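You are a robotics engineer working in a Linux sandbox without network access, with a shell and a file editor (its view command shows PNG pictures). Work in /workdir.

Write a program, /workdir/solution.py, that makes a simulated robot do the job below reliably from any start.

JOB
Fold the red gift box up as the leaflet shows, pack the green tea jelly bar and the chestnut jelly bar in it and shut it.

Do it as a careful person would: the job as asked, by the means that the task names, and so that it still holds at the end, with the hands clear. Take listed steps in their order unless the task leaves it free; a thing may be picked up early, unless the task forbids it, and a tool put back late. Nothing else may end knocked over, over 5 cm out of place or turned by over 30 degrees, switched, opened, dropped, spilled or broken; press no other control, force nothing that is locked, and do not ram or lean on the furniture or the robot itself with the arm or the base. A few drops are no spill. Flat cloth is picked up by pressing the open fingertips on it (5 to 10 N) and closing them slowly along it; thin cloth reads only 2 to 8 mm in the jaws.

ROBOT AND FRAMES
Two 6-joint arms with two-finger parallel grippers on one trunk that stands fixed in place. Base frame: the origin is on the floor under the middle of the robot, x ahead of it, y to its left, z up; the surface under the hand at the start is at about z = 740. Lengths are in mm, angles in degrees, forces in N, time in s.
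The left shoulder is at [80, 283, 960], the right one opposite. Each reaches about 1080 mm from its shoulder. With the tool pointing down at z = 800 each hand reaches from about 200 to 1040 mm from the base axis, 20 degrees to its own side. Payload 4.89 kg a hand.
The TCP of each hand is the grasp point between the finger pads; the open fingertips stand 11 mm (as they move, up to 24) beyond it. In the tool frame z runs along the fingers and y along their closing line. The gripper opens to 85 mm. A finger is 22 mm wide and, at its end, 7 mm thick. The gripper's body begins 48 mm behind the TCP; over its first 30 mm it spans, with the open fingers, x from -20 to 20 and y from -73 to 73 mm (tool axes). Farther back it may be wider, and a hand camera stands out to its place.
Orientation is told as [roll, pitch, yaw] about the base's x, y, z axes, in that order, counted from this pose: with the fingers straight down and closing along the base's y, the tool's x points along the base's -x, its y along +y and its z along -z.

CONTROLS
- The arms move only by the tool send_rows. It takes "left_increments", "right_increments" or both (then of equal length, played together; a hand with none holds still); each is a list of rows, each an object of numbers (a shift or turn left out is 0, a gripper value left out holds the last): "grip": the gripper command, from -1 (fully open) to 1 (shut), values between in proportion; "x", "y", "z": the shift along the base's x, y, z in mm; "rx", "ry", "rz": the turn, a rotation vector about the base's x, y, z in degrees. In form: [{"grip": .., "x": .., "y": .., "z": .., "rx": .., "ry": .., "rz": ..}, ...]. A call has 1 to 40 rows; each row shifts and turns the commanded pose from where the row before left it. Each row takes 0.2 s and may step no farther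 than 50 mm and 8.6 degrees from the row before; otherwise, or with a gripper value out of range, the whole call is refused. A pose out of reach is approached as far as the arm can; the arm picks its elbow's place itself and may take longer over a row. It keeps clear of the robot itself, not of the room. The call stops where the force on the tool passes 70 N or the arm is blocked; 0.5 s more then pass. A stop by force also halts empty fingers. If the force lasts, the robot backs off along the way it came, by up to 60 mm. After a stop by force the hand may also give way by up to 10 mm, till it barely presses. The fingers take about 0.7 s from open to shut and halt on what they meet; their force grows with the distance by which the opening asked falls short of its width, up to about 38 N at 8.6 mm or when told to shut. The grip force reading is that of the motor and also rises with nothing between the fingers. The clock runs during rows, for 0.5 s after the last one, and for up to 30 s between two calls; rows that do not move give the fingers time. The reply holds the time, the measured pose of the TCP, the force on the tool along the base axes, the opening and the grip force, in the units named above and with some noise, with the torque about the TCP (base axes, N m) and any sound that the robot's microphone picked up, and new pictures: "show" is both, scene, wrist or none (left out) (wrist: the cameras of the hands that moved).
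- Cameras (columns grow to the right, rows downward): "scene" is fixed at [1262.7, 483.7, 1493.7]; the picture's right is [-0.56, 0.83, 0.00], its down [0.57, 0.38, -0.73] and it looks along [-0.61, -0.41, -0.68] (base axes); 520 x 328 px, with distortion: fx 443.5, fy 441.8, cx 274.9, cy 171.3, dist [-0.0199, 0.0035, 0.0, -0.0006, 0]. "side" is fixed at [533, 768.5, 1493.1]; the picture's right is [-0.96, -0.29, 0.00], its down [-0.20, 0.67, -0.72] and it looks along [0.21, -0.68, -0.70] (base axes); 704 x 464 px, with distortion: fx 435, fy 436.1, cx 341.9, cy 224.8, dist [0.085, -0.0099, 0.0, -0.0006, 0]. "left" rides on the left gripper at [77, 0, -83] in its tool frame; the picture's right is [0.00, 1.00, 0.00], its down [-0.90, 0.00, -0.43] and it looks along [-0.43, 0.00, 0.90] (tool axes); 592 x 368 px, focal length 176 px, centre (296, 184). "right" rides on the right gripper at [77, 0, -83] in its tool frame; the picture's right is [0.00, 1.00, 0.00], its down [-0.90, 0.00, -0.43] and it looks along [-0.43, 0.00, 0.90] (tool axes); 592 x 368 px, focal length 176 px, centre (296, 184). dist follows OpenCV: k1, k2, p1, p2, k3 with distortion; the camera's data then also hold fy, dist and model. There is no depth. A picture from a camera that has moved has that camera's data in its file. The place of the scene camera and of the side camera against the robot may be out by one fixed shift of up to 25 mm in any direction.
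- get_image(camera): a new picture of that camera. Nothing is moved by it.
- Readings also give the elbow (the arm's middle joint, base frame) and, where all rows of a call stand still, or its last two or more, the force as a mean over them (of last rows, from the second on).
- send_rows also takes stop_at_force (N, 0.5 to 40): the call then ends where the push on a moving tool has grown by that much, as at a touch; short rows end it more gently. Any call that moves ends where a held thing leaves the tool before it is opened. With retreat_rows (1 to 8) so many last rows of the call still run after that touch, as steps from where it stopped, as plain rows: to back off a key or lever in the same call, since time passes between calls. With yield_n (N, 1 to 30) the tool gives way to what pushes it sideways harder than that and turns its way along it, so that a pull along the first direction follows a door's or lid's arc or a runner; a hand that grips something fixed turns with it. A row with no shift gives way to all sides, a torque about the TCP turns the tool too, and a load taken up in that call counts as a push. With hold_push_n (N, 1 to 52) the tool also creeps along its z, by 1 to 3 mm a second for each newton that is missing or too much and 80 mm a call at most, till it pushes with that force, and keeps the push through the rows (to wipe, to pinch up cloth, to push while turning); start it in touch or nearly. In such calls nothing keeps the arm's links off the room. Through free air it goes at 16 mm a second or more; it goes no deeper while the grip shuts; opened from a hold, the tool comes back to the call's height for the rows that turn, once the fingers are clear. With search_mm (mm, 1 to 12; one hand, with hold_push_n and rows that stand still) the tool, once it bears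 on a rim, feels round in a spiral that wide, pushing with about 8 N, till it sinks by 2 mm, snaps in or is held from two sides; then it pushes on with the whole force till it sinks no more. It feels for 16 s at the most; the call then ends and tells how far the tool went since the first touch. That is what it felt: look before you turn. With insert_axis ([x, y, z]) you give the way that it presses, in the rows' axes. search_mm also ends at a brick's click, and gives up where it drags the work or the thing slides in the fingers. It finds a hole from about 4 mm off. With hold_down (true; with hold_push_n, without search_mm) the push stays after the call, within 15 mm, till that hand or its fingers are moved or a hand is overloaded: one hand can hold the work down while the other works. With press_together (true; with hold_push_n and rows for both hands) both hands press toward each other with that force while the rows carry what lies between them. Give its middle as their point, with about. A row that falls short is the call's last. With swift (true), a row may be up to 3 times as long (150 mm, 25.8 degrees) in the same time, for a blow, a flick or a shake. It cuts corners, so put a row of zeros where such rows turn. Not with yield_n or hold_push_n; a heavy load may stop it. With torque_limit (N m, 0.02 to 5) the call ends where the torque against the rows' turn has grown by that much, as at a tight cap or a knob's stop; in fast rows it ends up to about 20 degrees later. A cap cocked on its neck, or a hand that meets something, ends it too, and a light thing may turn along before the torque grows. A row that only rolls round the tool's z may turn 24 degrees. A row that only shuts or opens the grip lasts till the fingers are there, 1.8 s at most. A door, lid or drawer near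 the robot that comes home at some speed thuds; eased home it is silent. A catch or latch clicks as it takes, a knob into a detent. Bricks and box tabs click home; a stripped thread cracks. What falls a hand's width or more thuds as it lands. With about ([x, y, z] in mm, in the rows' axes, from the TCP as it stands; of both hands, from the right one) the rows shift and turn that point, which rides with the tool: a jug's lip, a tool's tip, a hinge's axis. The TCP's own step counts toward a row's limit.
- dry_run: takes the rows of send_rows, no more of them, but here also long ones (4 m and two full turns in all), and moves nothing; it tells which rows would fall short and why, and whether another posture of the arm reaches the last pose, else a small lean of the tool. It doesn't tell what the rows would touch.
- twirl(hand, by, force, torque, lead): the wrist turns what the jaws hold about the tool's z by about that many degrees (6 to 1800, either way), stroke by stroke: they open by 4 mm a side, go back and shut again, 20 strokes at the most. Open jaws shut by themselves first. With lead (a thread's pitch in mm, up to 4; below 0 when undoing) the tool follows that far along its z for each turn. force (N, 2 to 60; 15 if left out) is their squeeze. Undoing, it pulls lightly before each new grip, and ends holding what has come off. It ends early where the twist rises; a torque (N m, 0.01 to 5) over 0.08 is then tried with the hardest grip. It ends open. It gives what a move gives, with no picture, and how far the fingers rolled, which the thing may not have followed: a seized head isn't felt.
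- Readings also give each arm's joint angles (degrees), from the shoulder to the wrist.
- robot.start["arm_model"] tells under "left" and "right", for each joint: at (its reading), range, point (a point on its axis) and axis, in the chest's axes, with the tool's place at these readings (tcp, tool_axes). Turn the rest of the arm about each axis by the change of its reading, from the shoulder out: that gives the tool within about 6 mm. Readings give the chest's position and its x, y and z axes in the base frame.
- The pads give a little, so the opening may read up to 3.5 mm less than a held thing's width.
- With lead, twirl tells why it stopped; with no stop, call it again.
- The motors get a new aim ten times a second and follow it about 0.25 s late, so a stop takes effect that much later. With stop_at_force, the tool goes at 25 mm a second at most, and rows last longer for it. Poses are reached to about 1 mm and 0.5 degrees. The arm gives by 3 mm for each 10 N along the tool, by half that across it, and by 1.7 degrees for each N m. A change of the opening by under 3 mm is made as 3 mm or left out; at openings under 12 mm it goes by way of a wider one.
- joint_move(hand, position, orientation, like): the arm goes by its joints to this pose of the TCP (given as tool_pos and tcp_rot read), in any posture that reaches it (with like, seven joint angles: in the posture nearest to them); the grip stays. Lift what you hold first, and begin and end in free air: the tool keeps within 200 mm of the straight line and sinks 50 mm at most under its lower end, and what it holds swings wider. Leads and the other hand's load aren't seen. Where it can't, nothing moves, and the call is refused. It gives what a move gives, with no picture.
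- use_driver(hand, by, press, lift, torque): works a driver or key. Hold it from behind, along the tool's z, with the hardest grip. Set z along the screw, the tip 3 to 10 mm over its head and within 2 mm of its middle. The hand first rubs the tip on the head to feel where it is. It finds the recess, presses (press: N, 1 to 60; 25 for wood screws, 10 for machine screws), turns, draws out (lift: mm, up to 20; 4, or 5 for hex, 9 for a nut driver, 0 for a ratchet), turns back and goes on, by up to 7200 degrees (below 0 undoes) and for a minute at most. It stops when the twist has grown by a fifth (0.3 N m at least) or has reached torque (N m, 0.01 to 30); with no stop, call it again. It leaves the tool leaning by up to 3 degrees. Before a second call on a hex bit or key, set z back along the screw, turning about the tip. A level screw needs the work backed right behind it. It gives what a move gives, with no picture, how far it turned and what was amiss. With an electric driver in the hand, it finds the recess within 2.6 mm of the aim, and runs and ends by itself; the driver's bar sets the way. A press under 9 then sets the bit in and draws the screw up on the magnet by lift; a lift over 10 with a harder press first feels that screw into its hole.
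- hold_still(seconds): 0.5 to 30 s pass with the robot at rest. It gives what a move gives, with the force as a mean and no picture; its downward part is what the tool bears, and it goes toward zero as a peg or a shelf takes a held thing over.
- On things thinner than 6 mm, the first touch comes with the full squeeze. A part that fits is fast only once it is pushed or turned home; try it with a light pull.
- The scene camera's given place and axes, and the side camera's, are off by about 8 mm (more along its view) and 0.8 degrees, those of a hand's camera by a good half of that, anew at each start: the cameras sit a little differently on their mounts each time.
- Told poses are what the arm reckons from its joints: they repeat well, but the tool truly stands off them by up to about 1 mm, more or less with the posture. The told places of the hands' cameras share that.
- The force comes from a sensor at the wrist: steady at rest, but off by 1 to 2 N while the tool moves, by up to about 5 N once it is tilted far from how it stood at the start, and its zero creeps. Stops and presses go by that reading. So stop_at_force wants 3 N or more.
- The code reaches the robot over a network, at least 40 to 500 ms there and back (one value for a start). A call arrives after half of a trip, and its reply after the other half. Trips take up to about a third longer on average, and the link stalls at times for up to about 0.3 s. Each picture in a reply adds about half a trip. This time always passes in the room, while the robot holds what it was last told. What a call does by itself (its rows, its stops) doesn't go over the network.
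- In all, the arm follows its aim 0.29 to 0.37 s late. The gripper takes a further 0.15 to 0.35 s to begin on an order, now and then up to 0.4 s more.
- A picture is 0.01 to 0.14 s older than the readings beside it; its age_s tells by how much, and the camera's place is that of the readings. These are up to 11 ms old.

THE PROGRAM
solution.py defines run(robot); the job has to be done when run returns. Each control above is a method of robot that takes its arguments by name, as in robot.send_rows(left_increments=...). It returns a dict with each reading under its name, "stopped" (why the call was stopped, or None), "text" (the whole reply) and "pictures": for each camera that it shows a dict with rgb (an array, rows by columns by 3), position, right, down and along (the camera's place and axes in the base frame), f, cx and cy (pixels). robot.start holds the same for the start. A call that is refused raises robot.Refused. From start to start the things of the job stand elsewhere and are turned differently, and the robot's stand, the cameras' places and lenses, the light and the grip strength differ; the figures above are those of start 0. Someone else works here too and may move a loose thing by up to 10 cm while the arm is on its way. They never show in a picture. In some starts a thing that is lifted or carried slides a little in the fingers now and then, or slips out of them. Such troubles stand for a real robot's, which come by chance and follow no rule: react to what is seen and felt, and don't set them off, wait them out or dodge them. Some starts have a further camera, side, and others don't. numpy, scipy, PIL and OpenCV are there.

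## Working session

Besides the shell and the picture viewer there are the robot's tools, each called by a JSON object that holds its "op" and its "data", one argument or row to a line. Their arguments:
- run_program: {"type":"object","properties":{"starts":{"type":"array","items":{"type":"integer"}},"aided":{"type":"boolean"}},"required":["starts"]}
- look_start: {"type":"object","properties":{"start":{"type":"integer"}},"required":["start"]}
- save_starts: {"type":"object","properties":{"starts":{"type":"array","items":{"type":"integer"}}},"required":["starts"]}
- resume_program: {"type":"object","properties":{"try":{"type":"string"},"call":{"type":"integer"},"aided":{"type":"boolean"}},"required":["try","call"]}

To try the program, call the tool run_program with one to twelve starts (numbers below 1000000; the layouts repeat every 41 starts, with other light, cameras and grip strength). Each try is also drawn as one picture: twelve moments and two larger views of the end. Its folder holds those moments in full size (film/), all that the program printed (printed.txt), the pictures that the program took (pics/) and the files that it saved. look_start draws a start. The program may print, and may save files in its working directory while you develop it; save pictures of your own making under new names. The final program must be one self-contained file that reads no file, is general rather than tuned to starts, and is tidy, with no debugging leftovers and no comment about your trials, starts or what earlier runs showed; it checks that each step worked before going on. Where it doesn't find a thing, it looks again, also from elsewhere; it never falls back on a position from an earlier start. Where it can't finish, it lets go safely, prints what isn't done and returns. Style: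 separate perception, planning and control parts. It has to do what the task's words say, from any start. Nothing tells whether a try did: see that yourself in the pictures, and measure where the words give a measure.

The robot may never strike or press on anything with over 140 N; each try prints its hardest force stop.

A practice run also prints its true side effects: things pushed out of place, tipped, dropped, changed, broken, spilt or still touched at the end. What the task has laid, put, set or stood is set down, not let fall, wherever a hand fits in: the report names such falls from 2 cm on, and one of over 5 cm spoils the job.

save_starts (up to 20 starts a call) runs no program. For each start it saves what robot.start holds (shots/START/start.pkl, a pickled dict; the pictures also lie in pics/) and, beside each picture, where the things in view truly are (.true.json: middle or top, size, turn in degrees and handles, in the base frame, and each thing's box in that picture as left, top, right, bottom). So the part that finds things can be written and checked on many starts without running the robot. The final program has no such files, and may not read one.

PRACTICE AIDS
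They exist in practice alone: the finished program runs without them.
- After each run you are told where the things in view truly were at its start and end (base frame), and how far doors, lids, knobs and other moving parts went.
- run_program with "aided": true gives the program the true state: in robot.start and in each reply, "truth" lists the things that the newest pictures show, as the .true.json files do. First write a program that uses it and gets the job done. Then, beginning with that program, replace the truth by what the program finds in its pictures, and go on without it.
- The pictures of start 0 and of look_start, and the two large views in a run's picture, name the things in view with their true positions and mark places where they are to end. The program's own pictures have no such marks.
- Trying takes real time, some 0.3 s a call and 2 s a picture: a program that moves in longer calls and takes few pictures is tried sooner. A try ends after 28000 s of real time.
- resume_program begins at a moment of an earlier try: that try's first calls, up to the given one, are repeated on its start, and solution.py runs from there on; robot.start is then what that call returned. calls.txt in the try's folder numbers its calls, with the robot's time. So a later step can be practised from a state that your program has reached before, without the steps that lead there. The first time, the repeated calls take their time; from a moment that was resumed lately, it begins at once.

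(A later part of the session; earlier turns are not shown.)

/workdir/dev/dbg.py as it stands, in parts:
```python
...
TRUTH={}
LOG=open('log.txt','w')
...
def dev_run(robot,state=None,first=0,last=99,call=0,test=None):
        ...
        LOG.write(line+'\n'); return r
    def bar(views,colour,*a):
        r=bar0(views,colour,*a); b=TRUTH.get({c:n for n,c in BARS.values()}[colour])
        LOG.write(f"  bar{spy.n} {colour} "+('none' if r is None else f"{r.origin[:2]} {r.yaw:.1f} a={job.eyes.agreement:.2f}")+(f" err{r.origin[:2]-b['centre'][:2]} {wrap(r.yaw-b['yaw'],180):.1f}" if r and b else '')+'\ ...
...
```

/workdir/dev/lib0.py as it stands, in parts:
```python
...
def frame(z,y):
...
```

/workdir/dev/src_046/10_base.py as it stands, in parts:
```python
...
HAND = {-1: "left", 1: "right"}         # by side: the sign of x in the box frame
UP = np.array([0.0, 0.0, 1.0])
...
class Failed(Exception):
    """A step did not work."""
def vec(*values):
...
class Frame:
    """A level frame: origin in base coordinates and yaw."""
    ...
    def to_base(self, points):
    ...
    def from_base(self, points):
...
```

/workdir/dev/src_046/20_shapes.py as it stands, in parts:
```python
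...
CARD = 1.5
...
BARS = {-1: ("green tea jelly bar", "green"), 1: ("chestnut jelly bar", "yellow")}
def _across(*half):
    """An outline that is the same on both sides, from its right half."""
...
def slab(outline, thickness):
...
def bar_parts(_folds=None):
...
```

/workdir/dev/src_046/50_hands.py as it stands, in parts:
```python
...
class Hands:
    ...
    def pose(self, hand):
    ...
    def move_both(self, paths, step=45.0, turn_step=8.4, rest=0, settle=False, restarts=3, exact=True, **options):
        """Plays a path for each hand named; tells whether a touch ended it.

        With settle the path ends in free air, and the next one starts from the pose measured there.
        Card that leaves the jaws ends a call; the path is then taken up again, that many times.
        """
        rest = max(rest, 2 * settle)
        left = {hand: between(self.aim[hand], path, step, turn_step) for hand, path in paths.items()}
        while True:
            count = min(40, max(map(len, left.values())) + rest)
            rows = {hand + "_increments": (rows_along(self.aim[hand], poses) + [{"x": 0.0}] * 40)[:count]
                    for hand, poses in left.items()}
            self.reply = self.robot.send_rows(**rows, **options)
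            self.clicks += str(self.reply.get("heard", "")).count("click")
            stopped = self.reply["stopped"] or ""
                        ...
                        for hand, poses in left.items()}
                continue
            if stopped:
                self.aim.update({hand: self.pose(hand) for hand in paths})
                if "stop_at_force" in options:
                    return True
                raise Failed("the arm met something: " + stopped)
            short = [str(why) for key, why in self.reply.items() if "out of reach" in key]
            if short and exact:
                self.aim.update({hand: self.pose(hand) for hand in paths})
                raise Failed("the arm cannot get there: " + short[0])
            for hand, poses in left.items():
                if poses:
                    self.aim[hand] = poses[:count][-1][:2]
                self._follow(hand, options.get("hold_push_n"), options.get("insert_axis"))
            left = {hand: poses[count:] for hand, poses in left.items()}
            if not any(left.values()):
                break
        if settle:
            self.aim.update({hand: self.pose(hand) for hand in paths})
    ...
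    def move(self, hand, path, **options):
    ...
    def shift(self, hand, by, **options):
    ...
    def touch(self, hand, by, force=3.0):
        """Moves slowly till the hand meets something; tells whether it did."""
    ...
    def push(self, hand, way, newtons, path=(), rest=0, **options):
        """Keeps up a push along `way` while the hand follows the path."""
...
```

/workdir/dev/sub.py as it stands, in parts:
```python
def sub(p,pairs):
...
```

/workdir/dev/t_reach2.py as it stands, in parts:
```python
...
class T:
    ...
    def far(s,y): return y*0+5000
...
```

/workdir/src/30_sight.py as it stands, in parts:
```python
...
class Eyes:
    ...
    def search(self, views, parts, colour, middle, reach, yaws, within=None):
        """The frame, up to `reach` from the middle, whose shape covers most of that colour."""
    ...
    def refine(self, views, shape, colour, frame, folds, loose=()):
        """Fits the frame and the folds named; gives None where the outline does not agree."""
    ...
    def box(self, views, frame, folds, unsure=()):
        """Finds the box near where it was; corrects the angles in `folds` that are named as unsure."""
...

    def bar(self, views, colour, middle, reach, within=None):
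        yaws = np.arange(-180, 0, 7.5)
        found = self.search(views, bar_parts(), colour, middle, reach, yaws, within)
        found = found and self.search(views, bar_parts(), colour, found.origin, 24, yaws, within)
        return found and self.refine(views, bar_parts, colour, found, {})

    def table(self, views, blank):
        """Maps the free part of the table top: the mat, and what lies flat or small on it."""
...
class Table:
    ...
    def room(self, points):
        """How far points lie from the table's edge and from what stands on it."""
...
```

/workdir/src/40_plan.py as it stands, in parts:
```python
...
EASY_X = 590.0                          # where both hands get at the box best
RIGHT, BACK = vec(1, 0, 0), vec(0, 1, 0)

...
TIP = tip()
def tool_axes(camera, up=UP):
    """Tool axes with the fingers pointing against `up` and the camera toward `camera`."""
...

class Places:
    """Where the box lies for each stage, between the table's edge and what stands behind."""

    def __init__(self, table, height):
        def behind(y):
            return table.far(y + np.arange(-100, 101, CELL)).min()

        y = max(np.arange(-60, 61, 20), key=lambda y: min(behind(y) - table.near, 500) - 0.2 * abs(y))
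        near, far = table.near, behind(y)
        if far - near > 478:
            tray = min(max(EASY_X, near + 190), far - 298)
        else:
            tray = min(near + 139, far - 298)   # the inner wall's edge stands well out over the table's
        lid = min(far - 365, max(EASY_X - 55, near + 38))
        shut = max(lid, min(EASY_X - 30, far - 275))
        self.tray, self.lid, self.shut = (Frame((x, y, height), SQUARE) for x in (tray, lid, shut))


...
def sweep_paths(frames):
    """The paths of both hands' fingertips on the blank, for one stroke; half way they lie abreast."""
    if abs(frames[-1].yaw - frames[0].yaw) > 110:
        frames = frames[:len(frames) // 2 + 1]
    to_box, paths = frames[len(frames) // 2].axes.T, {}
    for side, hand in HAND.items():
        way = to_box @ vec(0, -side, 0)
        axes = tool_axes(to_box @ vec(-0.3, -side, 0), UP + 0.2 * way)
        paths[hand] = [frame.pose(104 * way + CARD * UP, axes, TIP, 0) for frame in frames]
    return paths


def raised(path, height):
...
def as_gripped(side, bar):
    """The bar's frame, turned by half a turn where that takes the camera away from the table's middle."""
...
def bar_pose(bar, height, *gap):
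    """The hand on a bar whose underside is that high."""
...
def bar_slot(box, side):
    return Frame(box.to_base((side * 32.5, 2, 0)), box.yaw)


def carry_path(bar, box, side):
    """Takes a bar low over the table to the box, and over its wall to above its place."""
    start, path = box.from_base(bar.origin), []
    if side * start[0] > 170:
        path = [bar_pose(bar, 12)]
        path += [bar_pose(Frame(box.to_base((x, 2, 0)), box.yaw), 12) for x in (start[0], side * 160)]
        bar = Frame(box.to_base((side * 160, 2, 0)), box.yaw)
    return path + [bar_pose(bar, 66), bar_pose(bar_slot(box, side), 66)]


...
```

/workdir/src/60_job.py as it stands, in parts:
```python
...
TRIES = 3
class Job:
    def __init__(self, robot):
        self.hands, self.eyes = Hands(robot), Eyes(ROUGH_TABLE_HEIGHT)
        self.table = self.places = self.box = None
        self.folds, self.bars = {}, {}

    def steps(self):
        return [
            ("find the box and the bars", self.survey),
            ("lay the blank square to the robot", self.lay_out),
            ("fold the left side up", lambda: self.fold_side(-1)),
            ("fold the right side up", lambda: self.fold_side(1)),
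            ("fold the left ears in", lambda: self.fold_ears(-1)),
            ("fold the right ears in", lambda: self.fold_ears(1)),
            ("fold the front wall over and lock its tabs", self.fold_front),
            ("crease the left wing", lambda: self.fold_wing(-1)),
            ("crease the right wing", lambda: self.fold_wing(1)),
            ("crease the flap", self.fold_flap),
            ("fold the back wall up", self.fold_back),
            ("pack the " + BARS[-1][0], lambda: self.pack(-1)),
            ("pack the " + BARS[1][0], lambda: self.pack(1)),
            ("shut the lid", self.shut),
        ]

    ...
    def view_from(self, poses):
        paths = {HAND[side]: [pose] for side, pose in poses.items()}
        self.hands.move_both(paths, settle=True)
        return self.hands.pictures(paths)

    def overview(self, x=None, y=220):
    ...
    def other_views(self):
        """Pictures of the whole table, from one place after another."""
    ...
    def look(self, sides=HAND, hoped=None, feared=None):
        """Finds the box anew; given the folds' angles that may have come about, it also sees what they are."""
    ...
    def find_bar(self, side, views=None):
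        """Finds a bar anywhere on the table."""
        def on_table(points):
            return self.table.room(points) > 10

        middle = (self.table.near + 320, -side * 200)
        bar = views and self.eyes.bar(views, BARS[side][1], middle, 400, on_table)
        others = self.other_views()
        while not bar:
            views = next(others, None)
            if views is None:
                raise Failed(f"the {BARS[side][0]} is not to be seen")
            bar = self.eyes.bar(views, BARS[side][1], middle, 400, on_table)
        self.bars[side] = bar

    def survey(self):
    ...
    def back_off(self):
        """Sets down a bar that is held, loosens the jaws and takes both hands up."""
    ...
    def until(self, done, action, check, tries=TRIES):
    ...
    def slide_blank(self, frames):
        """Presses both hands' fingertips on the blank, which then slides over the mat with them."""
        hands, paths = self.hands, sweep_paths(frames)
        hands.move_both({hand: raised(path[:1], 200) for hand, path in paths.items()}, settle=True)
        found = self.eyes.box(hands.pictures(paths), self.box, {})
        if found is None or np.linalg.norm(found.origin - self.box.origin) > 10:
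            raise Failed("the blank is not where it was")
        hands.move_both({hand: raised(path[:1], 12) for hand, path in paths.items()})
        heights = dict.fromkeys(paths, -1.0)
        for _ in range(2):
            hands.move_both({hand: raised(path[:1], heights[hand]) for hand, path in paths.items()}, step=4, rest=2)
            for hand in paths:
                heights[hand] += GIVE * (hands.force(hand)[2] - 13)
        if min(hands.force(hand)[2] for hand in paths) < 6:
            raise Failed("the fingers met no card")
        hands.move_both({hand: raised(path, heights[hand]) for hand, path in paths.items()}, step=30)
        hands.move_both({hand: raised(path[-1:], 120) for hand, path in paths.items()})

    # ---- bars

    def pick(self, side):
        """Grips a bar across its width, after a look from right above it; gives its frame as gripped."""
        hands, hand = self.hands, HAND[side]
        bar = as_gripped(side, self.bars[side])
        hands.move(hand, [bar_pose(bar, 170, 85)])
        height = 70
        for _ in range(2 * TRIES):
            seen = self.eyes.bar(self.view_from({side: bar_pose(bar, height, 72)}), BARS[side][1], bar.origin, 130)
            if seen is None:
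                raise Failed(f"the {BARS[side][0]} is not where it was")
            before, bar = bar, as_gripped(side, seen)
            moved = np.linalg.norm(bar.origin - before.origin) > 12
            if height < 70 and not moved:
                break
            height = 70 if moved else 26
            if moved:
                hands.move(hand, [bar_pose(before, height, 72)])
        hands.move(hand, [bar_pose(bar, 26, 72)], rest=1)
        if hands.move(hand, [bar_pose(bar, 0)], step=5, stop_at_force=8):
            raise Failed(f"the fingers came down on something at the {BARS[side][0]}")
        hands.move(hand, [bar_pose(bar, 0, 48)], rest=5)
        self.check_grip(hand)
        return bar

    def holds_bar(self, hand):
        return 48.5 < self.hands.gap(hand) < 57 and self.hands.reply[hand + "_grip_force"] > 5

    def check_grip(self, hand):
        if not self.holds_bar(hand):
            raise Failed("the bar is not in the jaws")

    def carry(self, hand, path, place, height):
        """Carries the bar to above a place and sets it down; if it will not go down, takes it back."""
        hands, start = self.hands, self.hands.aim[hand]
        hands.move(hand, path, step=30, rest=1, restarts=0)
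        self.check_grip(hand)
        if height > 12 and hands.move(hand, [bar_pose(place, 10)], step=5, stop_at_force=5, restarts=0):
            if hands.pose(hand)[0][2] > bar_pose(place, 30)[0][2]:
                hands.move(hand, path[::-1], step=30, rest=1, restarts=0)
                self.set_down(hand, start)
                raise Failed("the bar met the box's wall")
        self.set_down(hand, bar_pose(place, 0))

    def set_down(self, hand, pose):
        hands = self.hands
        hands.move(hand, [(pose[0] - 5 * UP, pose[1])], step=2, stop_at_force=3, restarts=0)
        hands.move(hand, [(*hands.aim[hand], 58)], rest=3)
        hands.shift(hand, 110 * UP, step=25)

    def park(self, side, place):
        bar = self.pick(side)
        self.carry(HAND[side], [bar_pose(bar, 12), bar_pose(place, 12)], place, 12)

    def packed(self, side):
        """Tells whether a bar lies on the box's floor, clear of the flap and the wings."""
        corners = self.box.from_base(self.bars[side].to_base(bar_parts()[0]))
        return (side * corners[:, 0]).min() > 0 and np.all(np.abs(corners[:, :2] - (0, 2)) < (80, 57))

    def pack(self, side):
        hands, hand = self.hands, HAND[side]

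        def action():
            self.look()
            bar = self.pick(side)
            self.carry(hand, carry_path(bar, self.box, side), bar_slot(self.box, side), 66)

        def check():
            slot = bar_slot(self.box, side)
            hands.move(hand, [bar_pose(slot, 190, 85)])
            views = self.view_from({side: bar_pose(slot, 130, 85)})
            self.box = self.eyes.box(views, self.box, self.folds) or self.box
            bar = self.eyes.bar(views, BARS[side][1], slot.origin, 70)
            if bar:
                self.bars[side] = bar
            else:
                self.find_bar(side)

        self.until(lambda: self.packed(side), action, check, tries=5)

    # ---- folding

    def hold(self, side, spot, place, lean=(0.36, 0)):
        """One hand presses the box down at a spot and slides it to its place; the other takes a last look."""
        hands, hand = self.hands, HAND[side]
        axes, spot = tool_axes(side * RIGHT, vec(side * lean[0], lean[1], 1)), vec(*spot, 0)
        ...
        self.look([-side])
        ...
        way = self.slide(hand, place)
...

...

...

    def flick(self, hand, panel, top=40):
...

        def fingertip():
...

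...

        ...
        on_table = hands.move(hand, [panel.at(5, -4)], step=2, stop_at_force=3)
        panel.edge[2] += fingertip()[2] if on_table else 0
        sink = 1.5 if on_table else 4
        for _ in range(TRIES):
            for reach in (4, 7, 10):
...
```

```bash
cd /workdir; cp -r src dev/src_048; cat dev/sub.py dev/mkt.sh dev/build.sh; cat > /tmp/e.py <<'E'
import sys; sys.path.insert(0,'dev')
from sub import sub
sub('src/40_plan.py',[
('''    to_box, paths = frames[len(frames) // 2].axes.T, {}
    for side, hand in HAND.items():
        way = to_box @ vec(0, -side, 0)
        axes = tool_axes(to_box @ vec(-0.3, -side, 0), UP + 0.2 * way)
        paths[hand] = [frame.pose(104 * way + CARD * UP, axes, TIP, 0) for frame in frames]
    return paths
''','''    to_box = frames[len(frames) // 2].axes.T
    return {hand: [reaching_pose(side, frame.to_base(to_box @ vec(0, -104 * side, CARD))) for frame in frames]
            for side, hand in HAND.items()}
'''),
('''class Places:''','''def reaching_pose(side, point):
    """The shut fingers on a point, leaning toward their shoulder so as to reach far."""
    return Frame(point, 0).pose((0, 0, 0), tool_axes(vec(-0.3, -side, 0), vec(-0.25, -0.15 * side, 1)), TIP, 0)


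class Places:'''),
('''def carry_path(bar, box, side):
    """Takes a bar low over the table to the box, and over its wall to above its place."""
    start, path = box.from_base(bar.origin), []
    if side * start[0] > 170:
''','''def in_box(bar, box):
    return np.all(np.abs(box.from_base(bar.origin)[:2]) < (91, 64))


def easier_place(side, bar, box, walls, askew):
    """Where to drag a bar that is too far off, too close to a wall or askew; None if it can be gripped."""
    def around(x, y):
        return box.from_base(bar.to_base(slab(_across((x, -y), (x, y)), 0)))[:, :2]

    from_shoulder = (bar.origin - SHOULDER * (1, -side, 1)) * (1, 1, 0)
    distance, (x, y, _) = np.linalg.norm(from_shoulder), box.from_base(bar.origin)
    if distance > UPRIGHT_REACH:
        return bar.origin - from_shoulder * (1 - (UPRIGHT_REACH - 50) / distance)
    if walls and in_box(bar, box):
        hemmed_in = side * x < 25 or np.any(np.abs(around(39, 11) - (0, 2)) > (86, 57))
        return bar_slot(box, side).origin if askew or hemmed_in else None
    hemmed_in = walls and np.all(np.abs(around(75, 20) - (0, 85)) < (95, 155), 1).any()
    return box.to_base((np.sign(x) * max(195, abs(x) + 40), y, 0)) if askew or hemmed_in else None


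def carry_path(bar, box, side):
    """Takes a bar low over the table to the box, and over its wall to above its place."""
    start, path = box.from_base(bar.origin), []
    if in_box(bar, box):
        return [bar_pose(bar, 12), bar_pose(bar_slot(box, side), 12)]
    if side * start[0] > 170:
'''),
('''RIGHT, BACK =''','''SHOULDER = vec(80, 283, 960)            # the left one
UPRIGHT_REACH = 850.0                   # from it, of a hand that points straight down at a bar
RIGHT, BACK ='''),
])
sub('src/50_hands.py',[
('''            if short and exact:
                self.aim.update({hand: self.pose(hand) for hand in paths})
                raise Failed("the arm cannot get there: " + short[0])
''','''            if short:
                self.aim.update({hand: self.pose(hand) for hand in paths})
                if exact:
                    raise Failed("the arm cannot get there: " + short[0])
                return False
'''),
('''        Card that leaves the jaws ends a call; the path is then taken up again, that many times.
''','''        Card that leaves the jaws ends a call; the path is then taken up again, that many times.
        Without exact it may end as near as the arm gets.
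'''),
])
sub('src/30_sight.py',[
('''    def bar(self, views, colour, middle, reach, within=None):
        yaws = np.arange(-180, 0, 7.5)
        found = self.search(views, bar_parts(), colour, middle, reach, yaws, within)
        found = found and self.search(views, bar_parts(), colour, found.origin, 24, yaws, within)
        return found and self.refine(views, bar_parts, colour, found, {})
''','''    def bar(self, views, colour, middle, reach, within=None, rough=False):
        """Finds a bar that lies flat or, if rough, just where its colour is."""
        yaws = np.arange(-180, 0, 7.5)
        found = self.search(views, bar_parts(), colour, middle, reach, yaws, within)
        found = found and self.search(views, bar_parts(), colour, found.origin, 24, yaws, within)
        return found if rough else found and self.refine(views, bar_parts, colour, found, {})
'''),
])
s=open('src/60_job.py').read()
a=s.index('    # ---- bars'); b=s.index('    # ---- folding')
s=s[:a]+'''    # ---- bars

    def easier_place(self, side):
        return easier_place(side, self.bars[side], self.box, bool(self.folds), side in self.askew)

    def drag(self, side, goal):
        """Draws a bar along with the fingertips on its top."""
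        hands, hand, start = self.hands, HAND[side], self.bars[side].origin
        hands.move(hand, [reaching_pose(side, start + 190 * UP)], settle=True, exact=False)
        hands.move(hand, [reaching_pose(side, start + 70 * UP)], settle=True)
        if hands.touch(hand, -52 * UP):
            hands.push(hand, -UP, 6, rest=4)
            here, axes = hands.aim[hand]
            hands.push(hand, -UP, 6, [(here + 1.1 * (goal - start), axes)], step=6)
        hands.shift(hand, 110 * UP, settle=True, exact=False)
        self.find_bar(side)

    def pick(self, side):
        """Grips a bar across its width, after a look from right above it; gives its frame as gripped."""
        hands, hand, (name, colour) = self.hands, HAND[side], BARS[side]
        goal = self.easier_place(side)
        if goal is not None:
            self.drag(side, goal)
        bar, height = as_gripped(side, self.bars[side]), 70
        gap = 60 if self.folds and in_box(bar, self.box) else 72
        hands.move(hand, [bar_pose(bar, 170, 85)], exact=False)
        for _ in range(2 * TRIES):
            if self.easier_place(side) is not None:
                raise Failed(f"the fingers cannot get at the {name}")
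            seen = self.eyes.bar(self.view_from({side: bar_pose(bar, height, gap)}), colour, bar.origin, 130)
            if seen is None:
                raise Failed(f"the {name} is not where it was")
            before, bar, self.bars[side] = bar, as_gripped(side, seen), seen
            moved = np.linalg.norm(bar.origin - before.origin) > 12
            if height < 70 and not moved:
                break
            height = 70 if moved else 26
            if moved:
                hands.move(hand, [bar_pose(before, height, gap)])
        hands.move(hand, [bar_pose(bar, 26, gap)], rest=1)
        if hands.move(hand, [bar_pose(bar, 0)], step=5, stop_at_force=8):
            raise Failed(f"the fingers came down on something at the {name}")
        hands.move(hand, [bar_pose(bar, 0, 48)], rest=5)
        self.check_grip(hand)
        return bar

    def holds_bar(self, hand):
        return 48.5 < self.hands.gap(hand) < 57 and self.hands.reply[hand + "_grip_force"] > 5

    def check_grip(self, hand):
        if not self.holds_bar(hand):
            raise Failed("the bar is not in the jaws")

    def carry(self, hand, path, place):
        """Carries the bar to above a place and sets it down; if it will not go down, takes it back."""
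        hands, start = self.hands, self.hands.aim[hand]
        hands.move(hand, path, step=30, rest=1, restarts=0)
        self.check_grip(hand)
        if hands.move(hand, [bar_pose(place, 10)], step=5, stop_at_force=5, restarts=0):
            self.check_grip(hand)
            if hands.pose(hand)[0][2] > bar_pose(place, 18)[0][2]:
                hands.move(hand, path[::-1], step=30, rest=1, restarts=0)
                self.set_down(hand, start)
                raise Failed("the bar came down on something")
        self.set_down(hand, bar_pose(place, 0))

    def set_down(self, hand, pose):
        hands = self.hands
        hands.move(hand, [(pose[0] - 5 * UP, pose[1])], step=2, stop_at_force=3, restarts=0)
        hands.move(hand, [(*hands.aim[hand], 58)], rest=3)
        hands.shift(hand, 110 * UP, step=25, exact=False)

    def park(self, side, place):
        bar = self.pick(side)
        self.carry(HAND[side], [bar_pose(bar, 12), bar_pose(place, 12)], place)

    def packed(self, side):
        """Tells whether a bar lies flat on the box's floor, clear of the flap and the wings."""
        corners = self.box.from_base(self.bars[side].to_base(bar_parts()[0]))
        return (side not in self.askew and (side * corners[:, 0]).min() > -5
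                and np.all(np.abs(corners[:, :2] - (0, 2)) < (80, 57)))

    def pack(self, *sides):
        """Packs the last of these bars and sees to it that all of them lie in the box."""
        hands, fallen = self.hands, set()

        def amiss():
            return [side for side in sides if side in fallen or not self.packed(side)]

        def action():
            side = amiss()[0]
            fallen.discard(side)
            bar = self.pick(side)
            fallen.add(side)                # unless it is set down
            self.carry(HAND[side], carry_path(bar, self.box, side), bar_slot(self.box, side))
            fallen.discard(side)

        def check():
            self.look()
            slot = bar_slot(self.box, sides[-1])
            hands.move(HAND[sides[-1]], [bar_pose(slot, 190, 85)])
            views = self.view_from({sides[-1]: bar_pose(slot, 130, 85)})
            for side in sides:
                self.find_bar(side, views)

        self.until(lambda: not amiss(), action, check, tries=6)

'''+s[b:]
open('src/60_job.py','w').write(s)
sub('src/60_job.py',[
('self.folds, self.bars = {}, {}','self.folds, self.bars, self.askew = {}, {}, set()'),
('lambda: self.pack(1)','lambda: self.pack(-1, 1)'),
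('''        self.hands.move_both(paths, settle=True)
        return self.hands.pictures''','''        self.hands.move_both(paths, settle=True, exact=False)
        return self.hands.pictures'''),
('''        """Finds a bar anywhere on the table."""
        def on_table(points):
            return self.table.room(points) > 10

        middle = (self.table.near + 320, -side * 200)
        bar = views and self.eyes.bar(views, BARS[side][1], middle, 400, on_table)
        others = self.other_views()
        while not bar:
            views = next(others, None)
            if views is None:
                raise Failed(f"the {BARS[side][0]} is not to be seen")
            bar = self.eyes.bar(views, BARS[side][1], middle, 400, on_table)
        self.bars[side] = bar
''','''        """Finds a bar anywhere on the table; one whose shape does not fit from anywhere lies askew."""
        def seen_in(views, rough=False):
            return self.eyes.bar(views, BARS[side][1], (self.table.near + 320, -side * 200), 400,
                                 lambda points: self.table.room(points) > 10, rough)

        self.askew.discard(side)
        bar = views and seen_in(views) or next(filter(None, map(seen_in, self.other_views())), None)
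        if bar is None:
            self.askew.add(side)
            bar = seen_in(self.overview(), rough=True)
        if bar is None:
            raise Failed(f"the {BARS[side][0]} is not to be seen")
        self.bars[side] = bar
'''),
('raised(path[:1], 200) for hand, path in paths.items()}, settle=True)','raised(path[:1], 170) for hand, path in paths.items()}, settle=True, exact=False)'),
('''        panel.edge[2] += fingertip()[2] if on_table else 0
        sink = 1.5 if on_table else 4
''','''        panel.edge[2] += fingertip()[2]     # lower than the card, where that stands out over the table's edge
        sink = 1.5 if on_table else 0
'''),
])
E
python3 /tmp/e.py; python3 dev/t_reach2.py 170 | awk '{print}' | cut -c1-120 | egrep '^(4|13|20|24|27|35|1|15|8) '
```

```text
def sub(p,pairs):
    s=open(p).read()
    for a,b in pairs:
        assert s.count(a)==1,(p,a,s.count(a))
        s=s.replace(a,b)
    open(p,'w').write(s)
#!/bin/bash
# mkt.sh RUN state < test source (defines test(job))
cd /workdir; read n st < runs/$1/state$2.txt; echo "resume $1 at call $n"
(cat -; printf '\ndef run(robot):\n    dev_run(robot,"%s",call=%s,test=test)\n' "$st" $n) | dev/build.sh
#!/bin/bash
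cd /workdir; cat src/[1-6]*.py dev/dbg.py - > solution.py; python3 -m py_compile solution.py
1 [577. -79.]   119 l up[92. 50.] on[97. 55.] end[123.] r up[126.  61.] on[109.  61.] end[106.] | [592. 279.] [107.  71.
4 [791. 100.]    93 l up[63. 67.] on[69. 71.] end[110.] r up[78. 49.] on[68. 53.] end[65.] | [771. 308.] [76. 15.] | [ 8
8 [569. -59.]   -92 l up[108.  51.] on[114.  57.] end[114.] r up[118.  63.] on[116.  63.] end[113.] | [668. 280.] [95. 4
13 [805. -89.]    -6 l up[77. 51.] on[82. 60.] end[85.] r up[60. 67.] on[66. 67.] end[107.] | [847. 365.] [59.  3.] | [ 
15 [561. -88.]   115 l up[93. 48.] on[98. 54.] end[123.] r up[129.  61.] on[110.  61.] end[107.] | [749. 269.] [79. 19.]
20 [ 832. -123.]    58 l up[67. 50.] on[68. 54.] end[64.] r up[57. 70.] on[63. 72.] end[105.] | [759. 221.] [74. 61.] | 
24 [822. 107.]   146 l up[62. 69.] on[68. 70.] end[103.] r up[70. 52.] on[74. 55.] end[71.] | [810. 412.] [ 69. 132.] | 
27 [ 787. -135.]    92 l up[31. 52.] on[41. 57.] end[102.] r up[99. 69.] on[81. 69.] end[78.] | [666. 162.] [88. 58.] | 
35 [789. -78.]   165 l up[57. 56.] on[63. 58.] end[99.] r up[92. 66.] on[89. 66.] end[86.] | [681. 325.] [94. 43.] | [ 7
```

```bash
cd /workdir; sed -i 's/(side \* corners\[:, 0\]).min() > -5/(side * corners[:, 0]).min() > 0/' src/60_job.py; sed -i 's/side \* 32.5, 2, 0/side * 35, 2, 0/; s/side \* x < 25 or/side * x < 28 or/' src/40_plan.py
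sed -i 's/def bar(views,colour,\*a):/def bar(views,colour,*a,**k):/; s/r=bar0(views,colour,\*a);/r=bar0(views,colour,*a,**k);/' dev/dbg.py
dev/mkt.sh 048_start1 12 <<'E'
def test(job):
    def state(tag):
        job.overview(); b=TRUTH.get('red gift box'); f=Frame((*b['centre'][:2],740),b['yaw']); c=TRUTH.get('chestnut jelly bar')
        line=f"#### {tag} call {job.spy.n} box {b['centre']} {b['yaw']} bar "+(f"{f.from_base(c['centre'])} yaw {c['yaw']} tilt {c['tilt']}" if c else '?')
        print(line); LOG.write(line+'\n')
    def go():
        try: job.pack(-1,1)
        except Failed as e: print('FAILED',e); job.back_off()
    go(); state('packed')
    for X in (91,76,104):
        try:
            job.look(); bar=job.pick(1)
            job.hands.move('right',[bar_pose(bar,66),bar_pose(Frame(job.box.to_base((X,2,0)),job.box.yaw),66)],step=30,rest=1)
            job.hands.move('right',[(*job.hands.aim['right'],62)],rest=3)
        except Failed as e: print('test failed',e)
        job.back_off(); state(f'dropped {X}')
        job.look(); job.find_bar(1)
        go(); state('packed')
E
```

```text
resume 048_start1 at call 265
```

{"op": "resume_program", "data": {
  "try": "048_start1",
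  "call": 265,
  "aided": true
}}

```text
start 1: the program ran to its end; ended at 875 s after 252 calls; force stops 0; side effects: none; picture: runs/049_start1/film.png
truly, at the start (base frame, mm): red gift box middle [577.0, -79.0, 741.0], turned 119.0 degrees; green tea jelly bar middle [592.0, 279.0, 751.0], turned -162.0 degrees; red gift box inside top [576.0, -79.0, 742.0], turned 119.0 degrees; chestnut jelly bar middle [812.0, -312.0, 751.0], turned 91.0 degrees; red gift box left back ear middle [555.0, -224.0, 741.0], turned to 0.0 degrees (shut 90.0, open 0.0); red gift box left side middle [634.0, -181.0, 741.0], turned to -0.0 degrees (shut 90.0, open 0.0); red gift box left lid wing middle [470.0, -260.0, 741.0], turned to 0.0 degrees (shut 90.0, open 0.0); red gift box back wall middle [498.0, -122.0, 741.0], turned to -0.0 degrees (shut 90.0, open 0.0); red gift box lid middle [422.0, -164.0, 741.0], turned to 0.0 degrees (shut 90.0, open 0.0); red gift box left front ear middle [714.0, -137.0, 741.0], turned to -0.0 degrees (shut 90.0, open 0.0); red gift box lid flap middle [349.0, -204.0, 741.0], turned to -0.0 degrees (shut 90.0, open 0.0); red gift box front wall middle [657.0, -35.0, 741.0], turned to -0.0 degrees (shut 90.0, open 0.0); red gift box right front ear middle [602.0, 68.0, 741.0], turned to -0.0 degrees (shut 90.0, open 0.0); red gift box wall top middle [682.0, -21.0, 741.0], turned to -0.0 degrees (shut 90.0, open 0.0); red gift box right back ear middle [442.0, -19.0, 741.0], turned to 0.0 degrees (shut 90.0, open 0.0); red gift box right lid wing middle [367.0, -72.0, 741.0], turned to 0.0 degrees (shut 90.0, open 0.0)
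truly, at the end (base frame, mm): red gift box middle [569.0, -6.0, 741.0], turned -92.0 degrees; green tea jelly bar middle [577.0, 30.0, 753.0], turned -92.0 degrees; red gift box inside top [570.0, -6.0, 742.0], turned -92.0 degrees; chestnut jelly bar middle [571.0, -41.0, 753.0], turned 88.0 degrees; red gift box right lid wing middle [728.0, -102.0, 808.0], turned to 86.2 degrees (shut 90.0, open 0.0); red gift box right side middle [565.0, -97.0, 767.0], turned to 89.3 degrees (shut 90.0, open 0.0); red gift box left side middle [573.0, 85.0, 767.0], turned to 89.0 degrees (shut 90.0, open 0.0); red gift box left lid wing middle [735.0, 76.0, 808.0], turned to 86.4 degrees (shut 90.0, open 0.0); red gift box right back ear middle [630.0, -72.0, 767.0], turned to 88.1 degrees (shut 90.0, open 0.0); red gift box right front ear middle [504.0, -65.0, 767.0], turned to 89.6 degrees (shut 90.0, open 0.0); red gift box left front ear middle [510.0, 59.0, 767.0], turned to 89.6 degrees (shut 90.0, open 0.0); red gift box left back ear middle [634.0, 55.0, 767.0], turned to 89.6 degrees (shut 90.0, open 0.0); red gift box wall top middle [507.0, -3.0, 793.0], turned to 85.8 degrees (shut 90.0, open 0.0); red gift box lid flap middle [795.0, -16.0, 835.0], turned to 56.9 degrees (shut 90.0, open 0.0); red gift box inner wall middle [510.0, -3.0, 768.0], turned to 93.4 degrees (shut 90.0, open 0.0); red gift box front wall middle [504.0, -3.0, 767.0], turned to 89.5 degrees (shut 90.0, open 0.0)
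truly, parts that move: red gift box left back ear turns from 90 (shut) to 0 (open) degrees: 0 at the start, -36.7 to 90.6 on the way, 89.6 at the end; red gift box left side turns from 90 (shut) to 0 (open) degrees: -0 at the start, -0 to 89.5 on the way, 89 at the end; red gift box left lid wing turns from 90 (shut) to 0 (open) degrees: 0 at the start, 0 to 87 on the way, 86.4 at the end; red gift box back wall turns from 90 (shut) to 0 (open) degrees: -0 at the start, -0.1 to 30.7 on the way, 25.7 at the end; red gift box lid turns from 90 (shut) to 0 (open) degrees: 0 at the start, -1.6 to 0.2 on the way, -1.6 at the end; red gift box left front ear turns from 90 (shut) to 0 (open) degrees: -0 at the start, -33.4 to 140.5 on the way, 89.6 at the end; red gift box lid flap turns from 90 (shut) to 0 (open) degrees: -0 at the start, -0 to 57.3 on the way, 56.9 at the end; red gift box front wall turns from 90 (shut) to 0 (open) degrees: -0 at the start, -0.1 to 90.5 on the way, 89.5 at the end
Backing off: the arm met something: stopped in row 19 (right hand): the held thing left the tool; the commanded pose is now the measured one
#### packed call 320 box [570.0, -5.0, 741.0] -92.0 bar [34.9  3.2 13. ] yaw 87.0 tilt 0
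#### dropped 91 call 337 box [570.0, -5.0, 741.0] -92.0 bar [74.   2.6 28. ] yaw -145.0 tilt 90
Backing off: the fingers cannot get at the chestnut jelly bar
#### packed call 381 box [570.0, -5.0, 741.0] -92.0 bar [32.9  3.2 13. ] yaw -92.0 tilt 180
#### dropped 76 call 399 box [570.0, -4.0, 741.0] -92.0 bar [33.9  4.2 13. ] yaw -92.0 tilt 180
Backing off: the fingers cannot get at the chestnut jelly bar
#### packed call 437 box [569.0, -6.0, 741.0] -92.0 bar [33.8  5.2 13. ] yaw -92.0 tilt 180
#### dropped 104 call 454 box [569.0, -6.0, 741.0] -92.0 bar [115.   2.  26.] yaw 89.0 tilt 90
Backing off: the fingers cannot get at the chestnut jelly bar
#### packed call 517 box [569.0, -6.0, 741.0] -92.0 bar [34.9  3.2 13. ] yaw 88.0 tilt 0
```

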